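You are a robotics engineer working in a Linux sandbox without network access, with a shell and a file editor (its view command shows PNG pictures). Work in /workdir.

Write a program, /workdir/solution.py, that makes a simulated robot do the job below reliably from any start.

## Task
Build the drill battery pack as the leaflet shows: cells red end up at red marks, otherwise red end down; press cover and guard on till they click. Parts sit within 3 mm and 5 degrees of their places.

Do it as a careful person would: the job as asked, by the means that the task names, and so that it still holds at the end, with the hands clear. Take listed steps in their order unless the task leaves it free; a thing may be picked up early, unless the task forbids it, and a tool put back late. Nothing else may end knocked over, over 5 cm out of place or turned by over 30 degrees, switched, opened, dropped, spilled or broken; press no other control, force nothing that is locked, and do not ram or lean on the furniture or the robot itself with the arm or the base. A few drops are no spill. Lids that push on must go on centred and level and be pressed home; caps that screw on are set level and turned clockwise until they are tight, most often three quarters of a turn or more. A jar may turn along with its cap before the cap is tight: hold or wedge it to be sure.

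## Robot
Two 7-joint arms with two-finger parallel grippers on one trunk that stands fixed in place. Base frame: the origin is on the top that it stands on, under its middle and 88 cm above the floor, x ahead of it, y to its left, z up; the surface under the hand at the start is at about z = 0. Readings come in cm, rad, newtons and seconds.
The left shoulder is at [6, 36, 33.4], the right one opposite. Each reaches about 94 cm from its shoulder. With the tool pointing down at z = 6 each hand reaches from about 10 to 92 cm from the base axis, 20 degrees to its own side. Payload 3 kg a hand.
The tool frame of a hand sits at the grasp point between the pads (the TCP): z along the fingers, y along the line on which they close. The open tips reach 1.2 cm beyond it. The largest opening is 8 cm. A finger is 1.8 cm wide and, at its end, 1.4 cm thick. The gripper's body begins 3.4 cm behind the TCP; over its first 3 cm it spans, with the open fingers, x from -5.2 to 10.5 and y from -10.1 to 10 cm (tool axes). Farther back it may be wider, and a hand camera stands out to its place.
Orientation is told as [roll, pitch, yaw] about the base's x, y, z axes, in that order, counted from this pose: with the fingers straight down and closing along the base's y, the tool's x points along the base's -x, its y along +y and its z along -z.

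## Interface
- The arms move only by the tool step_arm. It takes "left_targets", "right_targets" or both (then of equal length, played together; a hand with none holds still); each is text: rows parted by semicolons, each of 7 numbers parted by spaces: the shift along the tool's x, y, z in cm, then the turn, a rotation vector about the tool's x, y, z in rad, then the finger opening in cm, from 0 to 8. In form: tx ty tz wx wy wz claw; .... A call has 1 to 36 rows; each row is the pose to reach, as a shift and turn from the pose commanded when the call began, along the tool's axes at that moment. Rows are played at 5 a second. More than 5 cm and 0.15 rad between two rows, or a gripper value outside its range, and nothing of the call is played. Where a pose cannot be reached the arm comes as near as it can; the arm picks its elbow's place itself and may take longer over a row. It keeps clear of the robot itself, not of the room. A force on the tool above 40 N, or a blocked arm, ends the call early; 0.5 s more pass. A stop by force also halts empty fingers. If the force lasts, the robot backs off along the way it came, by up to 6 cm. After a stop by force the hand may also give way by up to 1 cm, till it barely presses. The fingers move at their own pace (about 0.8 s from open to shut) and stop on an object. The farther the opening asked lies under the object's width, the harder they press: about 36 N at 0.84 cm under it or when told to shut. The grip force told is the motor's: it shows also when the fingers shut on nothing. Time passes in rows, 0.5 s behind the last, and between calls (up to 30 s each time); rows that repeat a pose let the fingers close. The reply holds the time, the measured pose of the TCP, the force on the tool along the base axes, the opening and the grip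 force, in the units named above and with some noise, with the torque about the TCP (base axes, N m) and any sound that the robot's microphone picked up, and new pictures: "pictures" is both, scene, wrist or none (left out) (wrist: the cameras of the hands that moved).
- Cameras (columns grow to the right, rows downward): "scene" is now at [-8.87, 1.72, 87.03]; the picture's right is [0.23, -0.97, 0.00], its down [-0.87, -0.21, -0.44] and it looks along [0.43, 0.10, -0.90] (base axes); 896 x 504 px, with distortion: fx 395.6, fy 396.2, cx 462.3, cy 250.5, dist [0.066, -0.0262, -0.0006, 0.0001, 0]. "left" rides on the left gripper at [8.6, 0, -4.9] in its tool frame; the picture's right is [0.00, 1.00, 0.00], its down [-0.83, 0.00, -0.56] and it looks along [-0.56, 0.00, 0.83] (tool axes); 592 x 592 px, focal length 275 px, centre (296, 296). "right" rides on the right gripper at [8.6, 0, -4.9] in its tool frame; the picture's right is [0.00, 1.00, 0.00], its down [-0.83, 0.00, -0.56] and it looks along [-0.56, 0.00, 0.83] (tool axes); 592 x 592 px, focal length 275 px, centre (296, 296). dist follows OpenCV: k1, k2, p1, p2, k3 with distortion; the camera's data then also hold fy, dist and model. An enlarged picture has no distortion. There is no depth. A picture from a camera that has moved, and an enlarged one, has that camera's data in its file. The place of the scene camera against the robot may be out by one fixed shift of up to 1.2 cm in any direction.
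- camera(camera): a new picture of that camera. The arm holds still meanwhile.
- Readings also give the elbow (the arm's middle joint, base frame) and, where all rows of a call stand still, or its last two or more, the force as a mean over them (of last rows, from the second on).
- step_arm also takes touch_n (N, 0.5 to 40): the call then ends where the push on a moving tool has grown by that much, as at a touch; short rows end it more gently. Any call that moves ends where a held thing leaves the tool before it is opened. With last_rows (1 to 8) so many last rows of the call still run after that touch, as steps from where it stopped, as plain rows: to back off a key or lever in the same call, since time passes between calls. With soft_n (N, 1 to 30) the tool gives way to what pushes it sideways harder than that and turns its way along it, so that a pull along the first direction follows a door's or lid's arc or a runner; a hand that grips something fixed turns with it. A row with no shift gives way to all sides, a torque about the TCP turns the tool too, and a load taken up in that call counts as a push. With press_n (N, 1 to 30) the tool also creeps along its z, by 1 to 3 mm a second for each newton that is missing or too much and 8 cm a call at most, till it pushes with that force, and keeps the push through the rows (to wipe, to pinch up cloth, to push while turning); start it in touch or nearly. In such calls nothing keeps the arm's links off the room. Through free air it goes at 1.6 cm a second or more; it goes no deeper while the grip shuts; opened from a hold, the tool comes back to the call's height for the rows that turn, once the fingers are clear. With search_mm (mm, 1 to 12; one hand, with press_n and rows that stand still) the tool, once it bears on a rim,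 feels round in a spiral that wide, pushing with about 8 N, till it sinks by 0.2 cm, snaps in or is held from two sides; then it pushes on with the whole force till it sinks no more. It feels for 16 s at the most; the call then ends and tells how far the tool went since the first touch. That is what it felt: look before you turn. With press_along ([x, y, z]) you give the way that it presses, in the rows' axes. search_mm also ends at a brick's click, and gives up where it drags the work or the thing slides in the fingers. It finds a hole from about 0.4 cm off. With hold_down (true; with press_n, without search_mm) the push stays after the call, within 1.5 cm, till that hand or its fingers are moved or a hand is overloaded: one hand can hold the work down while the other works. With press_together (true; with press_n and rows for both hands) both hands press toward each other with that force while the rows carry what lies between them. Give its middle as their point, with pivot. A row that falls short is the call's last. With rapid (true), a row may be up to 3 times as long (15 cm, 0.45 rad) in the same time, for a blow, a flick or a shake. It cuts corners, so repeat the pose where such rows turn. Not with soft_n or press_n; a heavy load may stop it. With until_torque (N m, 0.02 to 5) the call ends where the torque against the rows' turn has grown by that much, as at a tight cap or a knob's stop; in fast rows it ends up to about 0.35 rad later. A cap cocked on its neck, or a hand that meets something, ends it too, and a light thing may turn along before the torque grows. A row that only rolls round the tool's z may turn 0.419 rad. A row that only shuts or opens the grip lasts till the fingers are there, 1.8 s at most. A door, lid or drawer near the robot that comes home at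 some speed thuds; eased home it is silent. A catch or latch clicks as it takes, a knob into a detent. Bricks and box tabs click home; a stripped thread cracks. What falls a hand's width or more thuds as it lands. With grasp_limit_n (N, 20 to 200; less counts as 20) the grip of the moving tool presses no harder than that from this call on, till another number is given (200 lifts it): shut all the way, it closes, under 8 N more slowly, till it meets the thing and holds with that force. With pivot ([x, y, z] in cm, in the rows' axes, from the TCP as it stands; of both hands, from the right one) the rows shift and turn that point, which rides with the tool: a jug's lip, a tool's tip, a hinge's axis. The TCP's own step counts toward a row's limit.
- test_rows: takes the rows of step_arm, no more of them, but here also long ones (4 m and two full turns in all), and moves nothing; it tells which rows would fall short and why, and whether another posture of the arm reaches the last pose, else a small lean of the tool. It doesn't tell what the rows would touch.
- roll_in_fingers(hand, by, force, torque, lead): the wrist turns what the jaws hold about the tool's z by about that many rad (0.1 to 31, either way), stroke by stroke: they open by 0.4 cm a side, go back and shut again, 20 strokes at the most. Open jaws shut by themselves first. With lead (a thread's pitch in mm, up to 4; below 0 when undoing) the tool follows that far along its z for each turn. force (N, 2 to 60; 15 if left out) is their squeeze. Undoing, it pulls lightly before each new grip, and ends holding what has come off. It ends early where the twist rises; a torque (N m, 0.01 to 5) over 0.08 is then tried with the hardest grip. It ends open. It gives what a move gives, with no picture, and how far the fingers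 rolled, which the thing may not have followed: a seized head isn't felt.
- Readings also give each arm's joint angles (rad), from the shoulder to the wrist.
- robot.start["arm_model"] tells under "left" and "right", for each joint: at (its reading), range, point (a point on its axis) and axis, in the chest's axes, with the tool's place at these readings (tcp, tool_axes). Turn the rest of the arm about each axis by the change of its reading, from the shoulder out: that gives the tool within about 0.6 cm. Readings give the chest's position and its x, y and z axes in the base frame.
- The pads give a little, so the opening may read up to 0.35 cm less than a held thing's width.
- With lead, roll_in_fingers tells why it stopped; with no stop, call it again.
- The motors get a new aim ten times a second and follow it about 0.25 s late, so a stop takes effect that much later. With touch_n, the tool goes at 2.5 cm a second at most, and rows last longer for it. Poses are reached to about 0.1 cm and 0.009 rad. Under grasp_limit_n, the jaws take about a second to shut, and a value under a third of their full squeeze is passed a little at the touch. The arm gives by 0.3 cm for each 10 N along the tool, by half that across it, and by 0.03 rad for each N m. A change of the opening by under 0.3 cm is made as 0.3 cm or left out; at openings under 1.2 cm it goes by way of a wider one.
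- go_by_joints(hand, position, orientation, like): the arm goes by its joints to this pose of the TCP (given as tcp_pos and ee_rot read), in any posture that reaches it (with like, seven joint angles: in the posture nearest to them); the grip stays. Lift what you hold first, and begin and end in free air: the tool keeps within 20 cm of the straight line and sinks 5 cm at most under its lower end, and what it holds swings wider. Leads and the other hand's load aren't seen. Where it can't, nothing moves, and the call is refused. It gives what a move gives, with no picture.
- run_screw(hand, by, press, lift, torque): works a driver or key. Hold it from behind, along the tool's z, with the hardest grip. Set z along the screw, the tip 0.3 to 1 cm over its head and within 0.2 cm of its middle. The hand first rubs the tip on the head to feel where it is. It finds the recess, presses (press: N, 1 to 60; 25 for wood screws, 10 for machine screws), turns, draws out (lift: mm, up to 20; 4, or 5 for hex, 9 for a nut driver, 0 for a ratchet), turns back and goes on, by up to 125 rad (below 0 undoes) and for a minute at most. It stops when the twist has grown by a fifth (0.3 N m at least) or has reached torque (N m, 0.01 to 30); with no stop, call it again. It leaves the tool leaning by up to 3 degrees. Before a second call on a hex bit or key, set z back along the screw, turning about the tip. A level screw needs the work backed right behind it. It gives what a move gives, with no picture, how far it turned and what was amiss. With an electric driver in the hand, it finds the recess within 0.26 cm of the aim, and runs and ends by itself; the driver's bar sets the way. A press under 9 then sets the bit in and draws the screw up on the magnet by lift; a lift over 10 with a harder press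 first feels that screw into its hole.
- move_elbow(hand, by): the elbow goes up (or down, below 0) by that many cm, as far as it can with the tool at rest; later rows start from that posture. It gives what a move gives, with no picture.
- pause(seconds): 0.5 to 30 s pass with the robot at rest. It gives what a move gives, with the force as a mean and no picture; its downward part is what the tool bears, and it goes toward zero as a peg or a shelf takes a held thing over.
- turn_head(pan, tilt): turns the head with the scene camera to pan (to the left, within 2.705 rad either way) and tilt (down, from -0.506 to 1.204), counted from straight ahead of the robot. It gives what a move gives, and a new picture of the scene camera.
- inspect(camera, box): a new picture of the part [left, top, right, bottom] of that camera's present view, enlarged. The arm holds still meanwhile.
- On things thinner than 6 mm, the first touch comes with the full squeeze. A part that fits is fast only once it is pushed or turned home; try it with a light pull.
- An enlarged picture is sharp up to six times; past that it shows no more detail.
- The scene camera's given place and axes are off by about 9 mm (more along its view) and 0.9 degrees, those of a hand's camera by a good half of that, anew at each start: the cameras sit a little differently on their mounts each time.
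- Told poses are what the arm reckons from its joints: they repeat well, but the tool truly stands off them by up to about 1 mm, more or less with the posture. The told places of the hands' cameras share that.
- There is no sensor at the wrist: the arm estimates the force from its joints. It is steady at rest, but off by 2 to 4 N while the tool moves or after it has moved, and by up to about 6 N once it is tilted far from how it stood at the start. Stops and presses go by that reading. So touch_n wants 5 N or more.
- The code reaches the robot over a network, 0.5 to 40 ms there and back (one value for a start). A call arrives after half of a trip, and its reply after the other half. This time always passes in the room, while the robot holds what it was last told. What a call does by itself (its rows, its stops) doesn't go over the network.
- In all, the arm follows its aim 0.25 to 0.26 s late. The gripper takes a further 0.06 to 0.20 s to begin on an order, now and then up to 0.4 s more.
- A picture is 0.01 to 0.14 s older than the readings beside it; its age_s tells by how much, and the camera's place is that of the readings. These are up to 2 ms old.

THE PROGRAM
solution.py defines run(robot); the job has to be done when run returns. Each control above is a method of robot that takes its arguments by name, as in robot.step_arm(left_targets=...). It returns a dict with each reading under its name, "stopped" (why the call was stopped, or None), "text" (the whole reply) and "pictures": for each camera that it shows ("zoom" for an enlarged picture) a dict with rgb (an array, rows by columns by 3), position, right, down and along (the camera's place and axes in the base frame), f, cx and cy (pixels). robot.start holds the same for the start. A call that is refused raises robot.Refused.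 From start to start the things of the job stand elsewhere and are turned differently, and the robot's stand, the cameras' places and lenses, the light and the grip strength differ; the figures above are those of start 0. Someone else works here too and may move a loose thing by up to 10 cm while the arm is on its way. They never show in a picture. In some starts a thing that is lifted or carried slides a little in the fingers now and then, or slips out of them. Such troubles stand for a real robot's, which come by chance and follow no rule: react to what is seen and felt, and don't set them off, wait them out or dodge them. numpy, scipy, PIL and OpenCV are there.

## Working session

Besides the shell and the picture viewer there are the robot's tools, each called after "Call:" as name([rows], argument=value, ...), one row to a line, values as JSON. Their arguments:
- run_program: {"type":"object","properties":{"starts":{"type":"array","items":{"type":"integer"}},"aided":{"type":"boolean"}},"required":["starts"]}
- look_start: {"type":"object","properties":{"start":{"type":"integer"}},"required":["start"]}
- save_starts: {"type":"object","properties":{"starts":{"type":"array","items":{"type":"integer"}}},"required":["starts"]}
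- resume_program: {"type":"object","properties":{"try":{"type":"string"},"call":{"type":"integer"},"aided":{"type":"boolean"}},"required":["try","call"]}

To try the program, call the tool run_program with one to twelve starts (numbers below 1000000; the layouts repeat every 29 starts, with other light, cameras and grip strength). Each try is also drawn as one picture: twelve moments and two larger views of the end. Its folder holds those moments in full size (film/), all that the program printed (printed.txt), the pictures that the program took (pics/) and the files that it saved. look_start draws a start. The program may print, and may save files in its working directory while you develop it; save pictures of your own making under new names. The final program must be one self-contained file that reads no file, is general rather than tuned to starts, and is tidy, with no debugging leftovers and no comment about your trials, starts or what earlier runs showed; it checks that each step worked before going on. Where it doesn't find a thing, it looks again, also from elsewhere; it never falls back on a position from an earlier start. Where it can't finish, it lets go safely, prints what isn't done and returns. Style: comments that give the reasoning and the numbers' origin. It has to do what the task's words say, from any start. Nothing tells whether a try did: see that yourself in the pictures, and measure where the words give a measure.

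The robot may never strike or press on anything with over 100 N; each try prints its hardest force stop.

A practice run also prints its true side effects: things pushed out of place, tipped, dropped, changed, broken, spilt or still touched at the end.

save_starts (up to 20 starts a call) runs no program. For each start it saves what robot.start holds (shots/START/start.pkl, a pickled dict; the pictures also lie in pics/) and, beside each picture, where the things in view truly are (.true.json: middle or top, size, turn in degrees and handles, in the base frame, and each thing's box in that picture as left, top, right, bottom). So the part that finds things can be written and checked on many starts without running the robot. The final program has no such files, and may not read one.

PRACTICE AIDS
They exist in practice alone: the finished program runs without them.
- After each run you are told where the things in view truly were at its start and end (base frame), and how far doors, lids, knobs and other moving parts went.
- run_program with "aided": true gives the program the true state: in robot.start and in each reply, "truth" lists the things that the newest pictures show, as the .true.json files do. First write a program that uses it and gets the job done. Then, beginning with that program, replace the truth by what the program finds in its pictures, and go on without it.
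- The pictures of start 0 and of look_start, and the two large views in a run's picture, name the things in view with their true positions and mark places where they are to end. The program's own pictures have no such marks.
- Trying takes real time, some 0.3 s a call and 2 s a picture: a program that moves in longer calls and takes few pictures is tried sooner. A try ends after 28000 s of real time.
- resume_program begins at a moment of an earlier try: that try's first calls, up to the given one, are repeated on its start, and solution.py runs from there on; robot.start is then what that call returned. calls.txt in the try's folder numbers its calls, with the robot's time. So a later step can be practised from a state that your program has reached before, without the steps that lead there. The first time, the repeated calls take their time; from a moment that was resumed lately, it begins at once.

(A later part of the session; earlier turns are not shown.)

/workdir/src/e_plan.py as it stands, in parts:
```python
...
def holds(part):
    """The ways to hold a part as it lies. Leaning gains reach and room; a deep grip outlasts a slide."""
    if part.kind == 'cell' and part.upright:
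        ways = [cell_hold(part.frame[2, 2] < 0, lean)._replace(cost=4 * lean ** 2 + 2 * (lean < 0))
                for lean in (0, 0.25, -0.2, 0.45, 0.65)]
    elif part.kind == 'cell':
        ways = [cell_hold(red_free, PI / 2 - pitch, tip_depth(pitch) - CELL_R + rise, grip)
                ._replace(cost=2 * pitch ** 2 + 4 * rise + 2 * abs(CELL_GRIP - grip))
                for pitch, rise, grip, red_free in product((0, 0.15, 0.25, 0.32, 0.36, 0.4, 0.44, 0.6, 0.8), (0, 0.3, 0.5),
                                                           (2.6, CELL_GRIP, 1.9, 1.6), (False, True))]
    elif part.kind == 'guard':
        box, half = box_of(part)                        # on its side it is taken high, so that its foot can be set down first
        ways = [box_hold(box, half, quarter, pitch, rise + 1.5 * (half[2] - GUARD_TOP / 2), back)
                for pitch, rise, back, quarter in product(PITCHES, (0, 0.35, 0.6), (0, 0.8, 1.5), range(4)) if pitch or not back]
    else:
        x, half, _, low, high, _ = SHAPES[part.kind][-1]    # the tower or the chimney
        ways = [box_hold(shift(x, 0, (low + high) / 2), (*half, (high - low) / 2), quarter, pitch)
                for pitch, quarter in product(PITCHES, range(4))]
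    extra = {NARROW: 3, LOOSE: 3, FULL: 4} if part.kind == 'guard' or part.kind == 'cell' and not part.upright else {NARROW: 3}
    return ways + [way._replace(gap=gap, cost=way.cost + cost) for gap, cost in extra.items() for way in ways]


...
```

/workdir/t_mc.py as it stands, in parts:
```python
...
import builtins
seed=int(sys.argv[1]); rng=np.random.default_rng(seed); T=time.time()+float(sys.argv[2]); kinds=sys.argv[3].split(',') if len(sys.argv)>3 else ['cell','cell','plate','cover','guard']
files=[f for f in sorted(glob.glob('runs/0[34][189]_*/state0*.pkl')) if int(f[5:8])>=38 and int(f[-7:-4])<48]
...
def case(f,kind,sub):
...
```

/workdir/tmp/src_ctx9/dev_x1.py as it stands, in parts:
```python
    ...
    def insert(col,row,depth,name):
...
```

```bash
cd /workdir && sed -i 's/for lean in (0, 0.25, -0.2, 0.45, 0.65)\]/for lean in (0, 0.25, -0.2, 0.45, -0.45, 0.65)]/' src/e_plan.py && cat > tmp/mcr.py <<'E'
import sys; sys.path.insert(0,'/workdir')
args=sys.argv[1:]; sys.argv=['x','0','0']+[a for a in args if a=='-v']
import t_mc; from t_mc import *
for a in args:
    if a!='-v': run,kind,sub=a.split(':'); case([f for f in files if run in f][0],kind,int(sub))
E
sed -i "s/kinds=sys.argv\[3\].split(',') if len(sys.argv)>3/kinds=sys.argv[3].split(',') if len(sys.argv)>3 and sys.argv[3]!='-v'/" t_mc.py
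python tmp/mcr.py 038_start180:cell:865588 039_start199:cell:980737 038_start186:cell:969925 038_start179:cell:964461 | cut -c1-170; cat tmp/mc1.txt tmp/mc2.txt | awk '{print $3}' | sort | uniq -c; grep -h "^OK" tmp/mc1.txt tmp/mc2.txt | grep -E "\[[0-9]{2}\.|shove" | cut -c1-150
```

```text
OK   038_start180 cell 865588 n 3 [37.9 17.4] -> [43.6 10.8  3.1] up h-22 [6.2] 1s 
FAIL 039_start199 cell 980737 n 6 [36.7 48.6] -> [42.7 52.2  2.2] up h35 [] 2s ['  TROUBLE no hand can take the cell from [43.6 10.8  4.7] to [29.9 10.4 11.1] z[-0.    0.
FAIL 038_start186 cell 969925 n 1 [41.9 16.5] -> [45.5  7.9  2.2] up h69 [] 3s ['  TROUBLE no hand can take the cell from [43.6 10.8  4.7] to [29.9 10.4 11.1] z[-0.    0.
FAIL 038_start179 cell 964461 n 9 [41.  16.9] -> [45.  19.1  2.2] up h8 [] 3s ['  TROUBLE no hand can take the cell from [43.6 10.8  4.7] to [29.9 10.4 11.1] z[-0.    0.4
     95 cell
     90 cover
     12 guard
     62 plate
OK   041_start259 cell 144159 n 0 [32.3 39.6] -> [27.4 40.1  3.1] up h-62 [6.9] 2s 
OK   041_start245 cover 249228 n 11 [37.4 -9.2] -> [ 31.4 -14.3   0.9] up h-92 [2.2] 2s 
OK   038_start191 cover 423326 n 11 [37.4 -9.2] -> [32.9 -7.1  0.9] up h-118 [1.4] 1s 
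OK   038_start190 cover 256992 n 11 [37.4 -9.2] -> [ 28.5 -11.    0.9] up h-108 [2.3] 2s 
OK   039_start197 plate 549593 n 10 [ 20.  -11.2] -> [17.6 -5.3  0.9] up h-136 [2.2] 2s 
OK   041_start232 cover 538143 n 11 [39.7 -9.2] -> [ 36.3 -17.2   0.9] up h-81 [2.7] 2s 
OK   041_start245 cell 452679 n 3 [38.5 24. ] -> [42.7 25.5  3.1] up h-33 [1.4] 2s 
OK   041_start233 cell 303194 n 3 [32.3 39.8] -> [28.  35.   3.1] up h-25 [2.4] 1s 
OK   038_start185 cell 976905 n 0 [28.5 30.5] -> [26.7 26.3  3.1] up h128 [6.8] 4s 
OK   038_start185 cell 403112 n 9 [32.2 34.5] -> [24.9 30.7  3.1] up h70 [5.8] 3s 
OK   041_start257 cell 502258 n 8 [38.5 17.6] -> [43.  15.1  3.1] up h149 [9.2] 3s 
OK   038_start190 cell 750364 n 7 [38.5 34.4] -> [44.6 39.1  2.2] up h-99 [4.6] 3s 
OK   038_start179 cell 498245 n 2 [41.  16.9] -> [41.1  9.6  3.1] up h16 [5.9] 3s 
OK   041_start232 cover 92104 n 11 [39.7 -9.2] -> [ 39.1 -14.5   0.9] up h-100 [2.0] 1s 
OK   041_start232 cell 541226 n 4 [42.6 17.4] -> [35.7 12.7  3.1] up h-34 [4.3] 3s 
OK   041_start259 cell 725875 n 6 [38.5 29.2] -> [46.4 35.1  2.2] up h38 [2.4] 2s 
OK   038_start180 cell 623489 n 8 [38.5 34.4] -> [44.9 34.3  2.2] up h74 [1.2] 2s 
OK   039_start217 cover 917297 n 11 [37.5 -9.2] -> [38.9 -3.3  0.9] up h-101 [1.3] 2s 
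OK   039_start197 cell 718527 n 9 [28.4 31. ] -> [23.8 37.1  3.1] up h-48 [9.8] 1s 
OK   039_start196 cell 457172 n 8 [38.5 39.7] -> [42.6 43.1  3.1] up h-20 [3.8] 4s 
OK   039_start218 cover 852632 n 11 [ 36.2 -11.3] -> [27.5 -8.   0.9] up h-63 [1.7] 2s 
OK   038_start189 plate 804443 n 10 [21.9 -7.9] -> [ 19.1 -16.    0.9] up h130 [5.0] 2s 
OK   038_start190 cell 839881 n 4 [38.5 34.4] -> [46.6 34.2  2.2] up h-107 [1.6] 1s 
OK   039_start212 plate 673681 n 10 [ 20.7 -10.8] -> [16.8 -8.   0.9] up h-139 [3.2] 2s 
OK   039_start199 cover 753030 n 11 [37.4 -9.2] -> [ 28.1 -11.5   0.9] up h-89 [2.2] 2s 
OK   038_start179 cell 545072 n 0 [32.2 23.9] -> [23.7 26.7  3.1] up h-80 [3.3] 1s 
OK   041_start245 cell 683286 n 3 [38.5 34.5] -> [47.7 32.8  2.2] up h-72 [2.9] 3s 
OK   041_start232 cover 873345 n 11 [39.7 -9.2] -> [ 38.5 -17.1   0.9] up h-84 [3.0] 2s 
OK   038_start186 plate 802364 n 10 [19.6 -7.4] -> [18.1 -2.3  0.9] up h-45 [1.6] 2s 
OK   039_start195 cell 479488 n 0 [32.4 34.4] -> [25.8 31.8  3.1] up h-16 [7.7] 3s 
OK   038_start180 cell 855226 n 0 [32.3 24. ] -> [28.1 26.7  3.1] up h168 [0.6] 1s 
OK   039_start218 cover 840012 n 11 [ 36.2 -11.3] -> [37.7 -6.8  0.9] up h-88 [1.4] 2s 
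OK   041_start251 cell 471909 n 7 [44.2 39.2] -> [52.  36.9  2.2] up h24 [9.9] 2s 
OK   039_start217 cell 919436 n 9 [35.5 48.9] -> [30.6 48.5  3.1] up h-86 [5.7] 1s 
OK   038_start178 cover 645720 n 11 [37.4 -9.3] -> [ 32.5 -11.6   0.9] up h-95 [2.1] 2s 
OK   041_start245 cover 281877 n 11 [37.4 -9.2] -> [ 33.1 -10.1   0.9] up h-92 [1.9] 1s 
OK   039_start198 cell 692541 n 4 [38.5 19.2] -> [44.7 24.6  2.2] up h25 [1.1] 2s 
OK   039_start217 cover 805054 n 11 [37.5 -9.2] -> [ 32.4 -16.    0.9] up h-110 [2.3] 2s 
OK   041_start260 cover 894903 n 11 [37.4 -9.3] -> [33.2 -7.2  0.9] up h-113 [1.3] 2s 
OK   038_start185 cell 482212 n 9 [32.2 34.5] -> [28.3 35.1  3.1] up h101 [5.1] 3s 
OK   039_start195 cover 796928 n 11 [37.5 -9.2] -> [40.5  0.2  0.9] up h-94 [1.6] 2s 
OK   039_start197 plate 589502 n 10 [ 20.  -11.2] -> [22.3 -4.5  0.9] up h-163 [2.3] 2s 
OK   041_start257 cell 489723 n 9 [32.4 24. ] -> [26.1 30.1  3.1] up h-84 [6.5] 4s 
OK   039_start218 cell 919088 n 3 [32.4 29.2] -> [23.7 31.9  3.1] up h-107 [8.1] 1s 
OK   041_start259 cover 464418 n 11 [37.4 -9.2] -> [ 37.4 -18.9   0.9] up h-103 [6.4] 2s 
OK   041_start257 cell 660355 n 0 [32.3 39.7] -> [24.5 43.8  3.1] up h-42 [23.5] 1s 
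OK   038_start190 cell 679480 n 6 [38.5 29.2] -> [46.1 23.8  2.2] up h-92 [6.2] 1s 
OK   041_start251 cover 314510 n 11 [37.9 -5.4] -> [39.5  1.   0.9] up h67 [2.5] 2s 
OK   038_start179 cover 825487 n 11 [37.3 -9.3] -> [ 30.7 -10.5   0.9] up h-62 [2.1] 2s 
OK   039_start198 cell 145703 n 3 [32.3 19.2] -> [28.2 20.9  3.1] up h63 [0.4] 1s 
OK   039_start196 cover 316738 n 11 [37.4 -9.2] -> [ 36.4 -17.2   0.9] up h-66 [3.1] 1s 
OK   038_start178 plate 744223 n 10 [ 22.1 -11. ] -> [14.6 -6.7  0.9] up h16 [2.2] 2s 
OK   038_start186 plate 396256 n 10 [19.6 -7.4] -> [ 23.3 -15.9   0.9] up h-3 [2.1] 2s 
OK   039_start199 cell 634600 n 3 [38.4 17.6] -> [41.9 13.9  3.1] up h149 [3.8] 1s 
OK   039_start217 cell 364140 n 5 [32.4 23.9] -> [28.7 30.2  3.1] up h144 [6.2] 3s 
OK   039_start217 cover 380424 n 11 [37.5 -9.2] -> [ 34.9 -18.7   0.9] up h-64 [3.2] 2s 
OK   038_start178 plate 504728 n 10 [ 22.1 -11. ] -> [21.2 -3.5  0.9] up h6 [1.6] 2s 
OK   039_start218 cell 431226 n 8 [35.5 13.6] -> [39.8 14.2  3.1] up h44 [5.5] 3s 
OK   041_start257 cover 316335 n 11 [37.5 -9.3] -> [ 34.5 -18.3   0.9] up h-112 [3.1] 1s 
OK   039_start217 cell 810274 n 7 [32.4 23.9] -> [23.2 25.5  3.1] up h130 [9.5] 3s 
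OK   038_start190 cell 965567 n 9 [38.5 34.4] -> [46.1 28.5  2.2] up h-81 [5.7] 4s 
OK   041_start232 cover 77130 n 11 [39.7 -9.2] -> [ 37.8 -14.3   0.9] up h-94 [1.9] 2s 
OK   038_start190 cell 256867 n 5 [32.3 24. ] -> [25.5 27.9  3.1] up h-67 [6.9] 3s 
OK   038_start191 cell 897780 n 5 [28.2 34.1] -> [19.8 38.6  3.1] up h-84 [25.1] 1s 
OK   038_start190 cover 763128 n 11 [37.4 -9.2] -> [ 34.4 -14.4   0.9] up h-100 [2.1] 2s 
OK   038_start186 plate 773507 n 10 [19.6 -7.4] -> [ 24.5 -13.6   0.9] up h3 [3.4] 2s 
OK   038_start185 cell 376238 n 2 [36.  11.6] -> [41.1 11.2  3.1] up h104 [5.2] 4s 
OK   038_start179 cell 479828 n 1 [32.2 29.2] -> [26.9 30.4  3.1] up h-75 [1.5] 1s 
OK   039_start218 plate 455928 n 10 [21.9 -7.9] -> [ 20.3 -16.6   0.9] up h136 [4.2] 2s 
OK   038_start189 plate 455131 n 10 [21.9 -7.9] -> [17.  -9.   0.9] up h106 [3.4] 2s 
OK   041_start245 plate 726473 n 10 [ 23.5 -11.9] -> [19.9 -6.9  0.9] up h134 [2.0] 1s 
OK   039_start212 cell 281659 n 6 [38.5 39.7] -> [48.  40.3  2.2] up h-39 [4.3] 3s 
OK   038_start185 cell 43910 n 8 [38.4 34.6] -> [43.3 28.1  3.1] up h41 [3.5] 2s 
OK   038_start189 cell 283806 n 9 [38.5 39.6] -> [42.5 43.   3.1] up h-40 [2.8] 1s 
OK   038_start186 cell 714457 n 9 [32.3 39.7] -> [26.3 45.5  3.1] up h-9 [11.4] 3s 
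OK   038_start191 cover 576699 n 11 [37.4 -9.2] -> [ 39.4 -14.4   0.9] up h-65 [3.7] 2s 
OK   041_start233 cell 791133 n 3 [32.3 24.2] -> [23.2 21.3  3.1] up h-72 [1.3] 1s 
OK   039_start212 cell 917692 n 0 [38.5 39.7] -> [43.2 35.4  3.1] up h-0 [3.4] 3s 
OK   039_start199 plate 77083 n 10 [ 21.3 -11.4] -> [23.4 -6.6  0.9] up h-152 [2.2] 2s 
OK   038_start180 cell 561864 n 1 [38.5 34.4] -> [46.8 32.7  2.2] up h41 [3.1] 3s 
OK   038_start189 cell 132696 n 3 [35.5 13.6] -> [35.   8.7  3.1] up h106 [0.6] 1s 
OK   041_start257 cover 793956 n 11 [37.5 -9.3] -> [ 37.2 -17.1   0.9] up h-79 [2.7] 2s 
OK   039_start217 cover 803271 n 11 [37.5 -9.2] -> [ 37.7 -16.4   0.9] up h-92 [3.2] 2s 
OK   039_start221 cell 922999 n 6 [32.3 34.6] -> [27.  27.2  3.1] up h-1 [1.9] 1s 
OK   039_start196 cover 231899 n 11 [37.4 -9.2] -> [ 34.3 -15.1   0.9] up h-68 [2.7] 2s 
OK   038_start180 cover 583559 n 11 [ 40.3 -11.3] -> [40.2 -4.8  0.9] up h113 [1.5] 2s 
OK   039_start196 cover 974692 n 11 [37.4 -9.2] -> [ 28.4 -10.1   0.9] up h-91 [2.1] 2s 
OK   038_start178 plate 807834 n 10 [ 22.1 -11. ] -> [14.6 -9.6  0.9] up h12 [2.2] 2s 
OK   039_start210 cell 142987 n 1 [38.5 19.2] -> [46.7 15.4  2.2] up h-46 [5.1] 3s 
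OK   039_start196 plate 940934 n 10 [23.7 -4.5] -> [ 23.6 -10.7   0.9] up h12 [2.4] 1s 
OK   041_start260 cell 29866 n 3 [32.2 23.9] -> [24.6 26.3  3.1] up h-50 [5.7] 4s 
OK   041_start260 plate 758305 n 10 [ 18.8 -10.7] -> [14.3 -4.6  0.9] up h56 [3.3] 2s 
OK   041_start245 cell 866135 n 3 [38.5 24. ] -> [43.3 30.   3.1] up h-76 [1.3] 2s 
OK   039_start218 plate 380981 n 10 [21.9 -7.9] -> [18.  -9.9  0.9] up h127 [3.5] 2s 
OK   039_start195 cell 713821 n 4 [38.6 29.2] -> [47.5 29.6  2.2] up h51 [1.6] 1s 
OK   039_start199 cell 16722 n 5 [38.5 29.2] -> [43.8 25.1  3.1] up h39 [4.2] 3s 
OK   038_start186 cell 599870 n 3 [38.5 29.2] -> [43.4 23.4  3.1] up h-162 [5.1] 4s 
OK   041_start260 cover 285465 n 11 [37.4 -9.3] -> [ 41.6 -11.    0.9] up h-118 [1.4] 2s 
OK   039_start199 plate 884915 n 10 [ 21.3 -11.4] -> [17.8 -7.1  0.9] up h-159 [2.3] 2s 
OK   038_start178 cover 303508 n 11 [37.4 -9.3] -> [ 31.1 -11.4   0.9] up h-84 [2.1] 2s 
OK   039_start197 cover 387182 n 11 [39.  -5.6] -> [ 40.1 -11.8   0.9] up h-100 [1.6] 1s 
OK   038_start190 cell 849044 n 6 [39.9 16.2] -> [40.9  9.4  3.1] up h151 [6.9] 3s 
OK   038_start189 plate 237217 n 10 [21.9 -7.9] -> [14.4 -7.4  0.9] up h131 [10.8] 2s 
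OK   039_start197 cell 949646 n 8 [38.5 29.2] -> [43.7 27.1  3.1] up h0 [2.5] 1s 
OK   041_start233 cell 26484 n 9 [38.5 29.5] -> [43.4 27.5  3.1] up h-72 [3.8] 2s 
OK   038_start185 cell 460252 n 4 [36.  11.6] -> [35.8  5.2  3.1] up h127 [4.1] 3s 
OK   039_start196 cover 477074 n 11 [37.4 -9.2] -> [ 37.9 -13.5   0.9] up h-78 [2.0] 2s 
OK   041_start233 cell 374696 n 6 [32.3 24.2] -> [24.8 29.7  3.1] up h-75 [7.8] 3s 
OK   038_start189 cell 562051 n 8 [38.5 39.6] -> [48.  41.8  2.2] up h-43 [5.0] 3s 
OK   038_start185 cell 685965 n 9 [34.4 46.8] -> [27.7 43.3  2. ] up h173 [10.6] 7s 
OK   038_start191 cover 184647 n 11 [37.4 -9.2] -> [ 33.2 -12.4   0.9] up h-70 [2.1] 2s 
OK   041_start232 cell 601823 n 0 [46.9 39.3] -> [51.5 33.6  1.1] up h66 [6.8, 3.2] 22s 
OK   038_start190 cell 344550 n 9 [32.3 29.2] -> [26.8 37.3  3.1] up h-99 [6.2] 2s 
OK   039_start210 cell 890490 n 9 [46.  19.5] -> [50.9 17.9  1.1] up h98 [10.3] 7s 
OK   041_start260 cell 540011 n 0 [32.2 39.5] -> [24.3 36.   3.1] up h117 [6.7] 1s 
OK   039_start210 cell 924118 n 8 [32.3 29.6] -> [25.2 24.8  3.1] up h8 [1.7] 2s 
OK   038_start186 cell 674689 n 4 [38.5 29.2] -> [42.7 34.6  3.1] up h-160 [1.3] 3s 
OK   039_start198 plate 589099 n 10 [ 22.1 -15.5] -> [ 17.3 -18.5   0.9] up h-176 [17.5] 2s 
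OK   038_start185 cell 952029 n 2 [32.2 24.1] -> [27.6 23.6  3.1] up h170 [3.5] 2s 
OK   041_start245 cell 670174 n 8 [38.5 34.5] -> [43.9 42.2  3.1] up h-68 [2.1] 1s 
OK   038_start190 cell 134133 n 3 [38.5 34.4] -> [42.5 28.6  3.1] up h-63 [3.3] 3s 
OK   038_start178 cell 448862 n 7 [29. 28.] -> [20.4 26.7  3.1] up h26 [10.3] 1s 
OK   038_start186 plate 191798 n 10 [19.6 -7.4] -> [ 23.4 -16.3   0.9] up h-21 [2.1] 2s 
OK   039_start217 plate 330392 n 10 [ 19.6 -11. ] -> [21.5 -6.9  0.9] up h0 [1.7] 1s 
OK   038_start190 cover 217911 n 11 [37.4 -9.2] -> [ 33.6 -10.8   0.9] up h-99 [1.9] 2s 
OK   041_start233 cell 671587 n 8 [38.5 24.3] -> [47.9 24.8  2.2] up h97 [1.5] 1s 
OK   039_start218 cover 381305 n 11 [ 36.2 -11.3] -> [37.9 -5.2  0.9] up h-98 [1.9] 1s 
OK   041_start259 cover 22617 n 11 [37.4 -9.2] -> [ 28.7 -11.5   0.9] up h-80 [2.1] 2s 
OK   038_start180 cell 646162 n 9 [42.3 46.5] -> [40.3 50.3  2.2] up h150 [4.9] 1s 
OK   039_start196 cell 93586 n 0 [38.5 34.4] -> [44.  38.6  3.1] up h-37 [2.4] 2s 
OK   041_start233 cell 632089 n 3 [42.6 37.3] -> [49.9 31.4  2.2] up h-174 [1.5] 2s 
OK   039_start217 cell 34045 n 5 [40.5 18.5] -> [39.9 13.2  3.1] up h41 [3.0] 1s 
OK   038_start178 cell 721620 n 0 [32.3 23.9] -> [25.6 29.5  3.1] up h150 [2.6] 1s 
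OK   039_start221 cell 156346 n 5 [32.3 24.2] -> [27.7 28.   3.1] up h125 [1.0] 1s 
OK   038_start190 cell 137485 n 4 [32.3 39.6] -> [27.1 37.3  3.1] up h-87 [4.9] 2s 
OK   038_start178 cell 81857 n 3 [29. 28.] -> [26.1 31.7  3.1] up h1 [1.8] 1s 
OK   038_start186 cell 382793 n 0 [38.5 29.2] -> [43.5 25.3  3.1] up h-154 [2.0] 2s 
OK   039_start197 cell 463240 n 8 [36.1 49.3] -> [43.1 47.   3.1] up h0 [5.5] 3s 
OK   041_start257 cover 139694 n 11 [37.5 -9.3] -> [ 32.8 -17.    0.9] up h-79 [2.4] 2s 
OK   038_start191 plate 21463 n 10 [22.6 -7.6] -> [15.  -7.1  0.9] up h152 [8.3] 2s 
OK   039_start212 cover 787320 n 11 [37.4 -9.1] -> [ 30.9 -16.5   0.9] up h-69 [2.1] 2s 
OK   038_start179 cell 92991 n 2 [38.4 34.4] -> [42.9 29.5  3.1] up h151 [0.9] 2s 
OK   039_start199 cover 798665 n 11 [37.4 -9.2] -> [ 36.3 -18.8   0.9] up h-74 [3.1] 2s 
OK   041_start232 cover 337854 n 11 [39.7 -9.2] -> [ 38.6 -17.3   0.9] up h-92 [4.7] 1s 
OK   041_start260 cell 136480 n 3 [32.2 39.5] -> [27.  35.8  3.1] up h129 [6.0] 4s 
OK   039_start196 cell 339194 n 8 [32.3 39.7] -> [27.9 40.1  3.1] up h-60 [7.9] 2s 
OK   039_start197 plate 82045 n 10 [ 20.  -11.2] -> [17.7 -4.8  0.9] up h-112 [2.3] 2s 
OK   041_start257 cover 20795 n 11 [37.5 -9.3] -> [29.4 -8.7  0.9] up h-110 [2.3] 2s 
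OK   039_start217 cover 116709 n 11 [37.5 -9.2] -> [ 34.2 -13.1   0.9] up h-109 [2.2] 2s 
OK   038_start185 cell 919796 n 9 [38.4 24.2] -> [47.2 24.   2.2] up h62 [4.0] 2s 
OK   039_start217 cell 32081 n 3 [35.5 48.9] -> [43.2 49.9  2.2] up h-85 [2.1] 1s 
OK   039_start217 cover 899284 n 11 [37.5 -9.2] -> [30.  -9.8  0.9] up h-80 [2.1] 2s 
OK   041_start233 cell 915308 n 0 [32.3 39.8] -> [37.2 44.3  2.2] up h-34 [6.0] 3s 
OK   038_start178 plate 513337 n 10 [ 22.1 -11. ] -> [23.7 -4.8  0.9] up h-0 [1.8] 2s 
OK   041_start233 cell 459777 n 1 [32.3 24.2] -> [24.5 26.1  3.1] up h-58 [1.8] 1s 
OK   039_start197 plate 953564 n 10 [ 20.  -11.2] -> [16.6 -6.4  0.9] up h-150 [2.4] 2s 
OK   041_start259 cell 349384 n 9 [32.3 34.4] -> [24.7 30.8  3.1] up h106 [5.1] 1s 
OK   041_start260 cover 420595 n 11 [37.4 -9.3] -> [41.5 -0.2  0.9] up h-67 [3.9] 2s 
OK   038_start179 plate 166205 n 10 [ 22.5 -11.2] -> [18.5 -8.7  0.9] up h163 [3.4] 2s 
OK   041_start257 cell 446582 n 9 [38.6 29.2] -> [44.  35.1  3.1] up h-114 [4.0] 3s 
OK   039_start210 cell 557408 n 8 [32.3 24.4] -> [23.9 24.2  3.1] up h-84 [4.2] 3s 
OK   041_start245 cell 337701 n 6 [44.2 40.6] -> [47.7 33.8  2.2] up h6 [3.3] 3s 
OK   039_start197 cover 575705 n 11 [39.  -5.6] -> [32.8 -9.1  0.9] up h-94 [2.2] 1s 
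OK   039_start212 cell 557437 n 2 [38.5 34.5] -> [42.7 27.8  3.1] up h142 [0.6] 1s 
OK   039_start196 cover 560496 n 11 [37.4 -9.2] -> [ 40.8 -13.2   0.9] up h-101 [2.4] 2s 
OK   039_start212 plate 408199 n 10 [ 20.7 -10.8] -> [15.  -7.3  0.9] up h-141 [4.7] 2s 
OK   038_start190 plate 399291 n 10 [ 22.5 -16.1] -> [ 21.4 -24.4   0.9] up h105 [10.6] 2s 
OK   041_start245 plate 109305 n 10 [ 23.5 -11.9] -> [21.  -8.3  0.9] up h134 [1.9] 2s 
OK   038_start191 cover 814225 n 11 [37.4 -9.2] -> [ 31.6 -12.3   0.9] up h-103 [2.2] 2s 
OK   039_start217 guard 728560 n 12 [20.7 29.8] -> [15.9 27.7  0. ] up h-132 [28.8, 1.4] 49s 
OK   038_start179 cover 274969 n 11 [37.3 -9.3] -> [ 30.8 -11.7   0.9] up h-98 [2.2] 2s 
OK   039_start212 plate 150062 n 10 [ 20.7 -10.8] -> [18.  -4.2  0.9] up h-123 [2.3] 2s 
OK   041_start232 cover 678712 n 11 [39.7 -9.2] -> [ 38.6 -13.5   0.9] up h-68 [2.4] 2s 
OK   041_start260 guard 683064 n 12 [20.4 31.1] -> [27.  36.4  0.9] up h30 [5.1] 11s 
OK   039_start196 cover 39781 n 11 [37.4 -9.2] -> [33.3 -7.6  0.9] up h-71 [1.5] 2s 
OK   038_start186 plate 345960 n 10 [19.6 -7.4] -> [ 20.1 -12.2   0.9] up h-5 [2.2] 2s 
OK   039_start212 cover 692459 n 11 [37.4 -9.1] -> [31.5 -7.   0.9] up h-94 [2.0] 2s 
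OK   041_start257 guard 775563 n 12 [35.8  8.8] -> [42.6 10.3  0.9] up h-69 [12.7, 1.9] 45s 
OK   041_start260 plate 907426 n 10 [ 18.8 -10.7] -> [16.5 -5.6  0.9] up h43 [2.8] 3s 
OK   041_start259 plate 470909 n 10 [19.4 -7.8] -> [ 21.3 -12.6   0.9] up h-65 [2.3] 2s 
OK   039_start212 guard 700345 n 12 [43.4 39.4] -> [53.  37.5  0. ] up h116 [5.0] 10s 
OK   041_start259 plate 449092 n 10 [19.4 -7.8] -> [ 21.3 -17.5   0.9] up h-32 [3.5] 2s 
OK   041_start257 cover 679811 n 11 [37.5 -9.3] -> [ 35.5 -13.6   0.9] up h-83 [2.3] 2s 
OK   039_start199 guard 593950 n 12 [35.7  8.8] -> [34.4  1.2  0.9] up h-52 [2.6] 3s 
OK   039_start218 cover 406542 n 11 [ 36.2 -11.3] -> [42.6 -3.8  0.9] up h-83 [1.3] 2s 
OK   039_start212 cover 784812 n 11 [37.4 -9.1] -> [ 35.5 -15.5   0.9] up h-79 [2.3] 2s 
OK   039_start212 cover 862117 n 11 [37.4 -9.1] -> [ 33.  -15.4   0.9] up h-95 [2.2] 2s 
OK   038_start189 cover 486175 n 11 [ 36.2 -11.3] -> [40.1 -5.9  0.9] up h-112 [1.0] 2s 
OK   041_start257 cover 613716 n 11 [37.5 -9.3] -> [31.  -9.8  0.9] up h-83 [2.1] 2s 
OK   038_start179 guard 444360 n 12 [44.6 44.7] -> [43.4 39.1  0.9] up h102 [2.1] 3s 
OK   039_start199 plate 692518 n 10 [ 21.3 -11.4] -> [17.7 -8.2  0.9] up h-118 [2.5] 2s 
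OK   039_start217 cover 769173 n 11 [37.5 -9.2] -> [ 39.3 -15.5   0.9] up h-76 [3.1] 3s 
OK   038_start178 cover 701949 n 11 [37.4 -9.3] -> [ 33.1 -13.9   0.9] up h-89 [2.1] 2s 
OK   039_start212 cover 267642 n 11 [37.4 -9.1] -> [ 32.4 -13.6   0.9] up h-63 [2.1] 2s 
OK   041_start257 plate 835183 n 10 [ 21.3 -11.4] -> [16.5 -9.3  0.9] up h-122 [3.5] 2s 
OK   041_start260 guard 592062 n 12 [20.4 31.1] -> [24.6 31.9  0.9] up h16 [4.3] 7s 
OK   038_start180 guard 785612 n 12 [42.9 20.7] -> [43.4 15.5  0.9] up h-84 [16.4, 1.1] 48s 
OK   039_start197 cover 196169 n 11 [39.  -5.6] -> [42.  -9.   0.9] up h-94 [1.7] 1s 
OK   038_start186 guard 603805 n 12 [36.3 18.8] -> [40.4 13.5  0.9] up h72 [7.5] 28s 
OK   038_start178 guard 832996 n 12 [35.4 18.3] -> [39.9 18.9  0.9] up h-105 [6.3] 19s 
OK   039_start196 plate 278168 n 10 [23.7 -4.5] -> [14.8 -5.7  0.9] up h38 [2.5] 2s 
OK   039_start217 cover 625225 n 11 [37.5 -9.2] -> [41.  -2.6  0.9] up h-91 [1.3] 2s 
OK   039_start199 cover 937343 n 11 [37.4 -9.2] -> [ 36.6 -18.1   0.9] up h-84 [3.0] 2s 
OK   041_start245 guard 54991 n 12 [42.9 17.2] -> [39.3 14.   0.9] up h132 [12.7, 1.1] 41s 
```

```bash
cd /workdir && ls && wc -l src/*.py && cat build.sh && ls bak | tail -5 && ls runs | tail -15
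```

```text
ba0.py
bak
build.sh
geo0.py
geo1.py
geo2.py
ik0.py
lib0.py
mont.py
pic.py
pics
runs
shots
solution.py
src
start0
sv.py
t_blk.py
t_cal.py
t_cal2.py
t_carve.py
t_dial.py
t_dial2.py
t_dial3.py
t_dry.py
t_find.py
t_find2.py
t_hard.py
t_held.py
t_ik.py
t_mask.py
t_mask2.py
t_mc.py
t_meet.py
t_mem.py
t_mid.py
t_plan.py
t_reach.py
t_scene.py
t_self.py
t_self2.py
t_spots.py
t_stage.py
t_sv.py
t_var.py
t_way.py
t_why.py
t_why2.py
tmp
tr.sh
truth.py
   130 src/a_base.py
   341 src/b_view.py
   319 src/c_scene.py
   257 src/d_arm.py
    21 src/dev_common.py
    48 src/dev_drop.py
    89 src/dev_hooks.py
    22 src/dev_inject.py
    33 src/dev_survey.py
     5 src/dev_sv2.py
    44 src/dev_x1.py
    24 src/dev_x10.py
    25 src/dev_x11.py
    11 src/dev_x12.py
    68 src/dev_x2.py
    31 src/dev_x3.py
    26 src/dev_x4.py
    19 src/dev_x5.py
    24 src/dev_x6.py
    23 src/dev_x7.py
    30 src/dev_x8.py
    39 src/dev_x9.py
   289 src/e_plan.py
   674 src/f_job.py
  2592 total
#!/bin/bash
# build.sh [dev files...] ; no argument = final
cd /workdir; cat src/[a-f]_*.py "$@" > solution.py; python -c "import ast;ast.parse(open('solution.py').read())"; wc -l solution.py
src_ctx15
src_run033
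src_run038
src_run039
src_run041
039_start218
039_start221
040_start206
041_start232
041_start233
041_start234
041_start235
041_start240
041_start245
041_start251
041_start252
041_start257
041_start258
041_start259
041_start260
```

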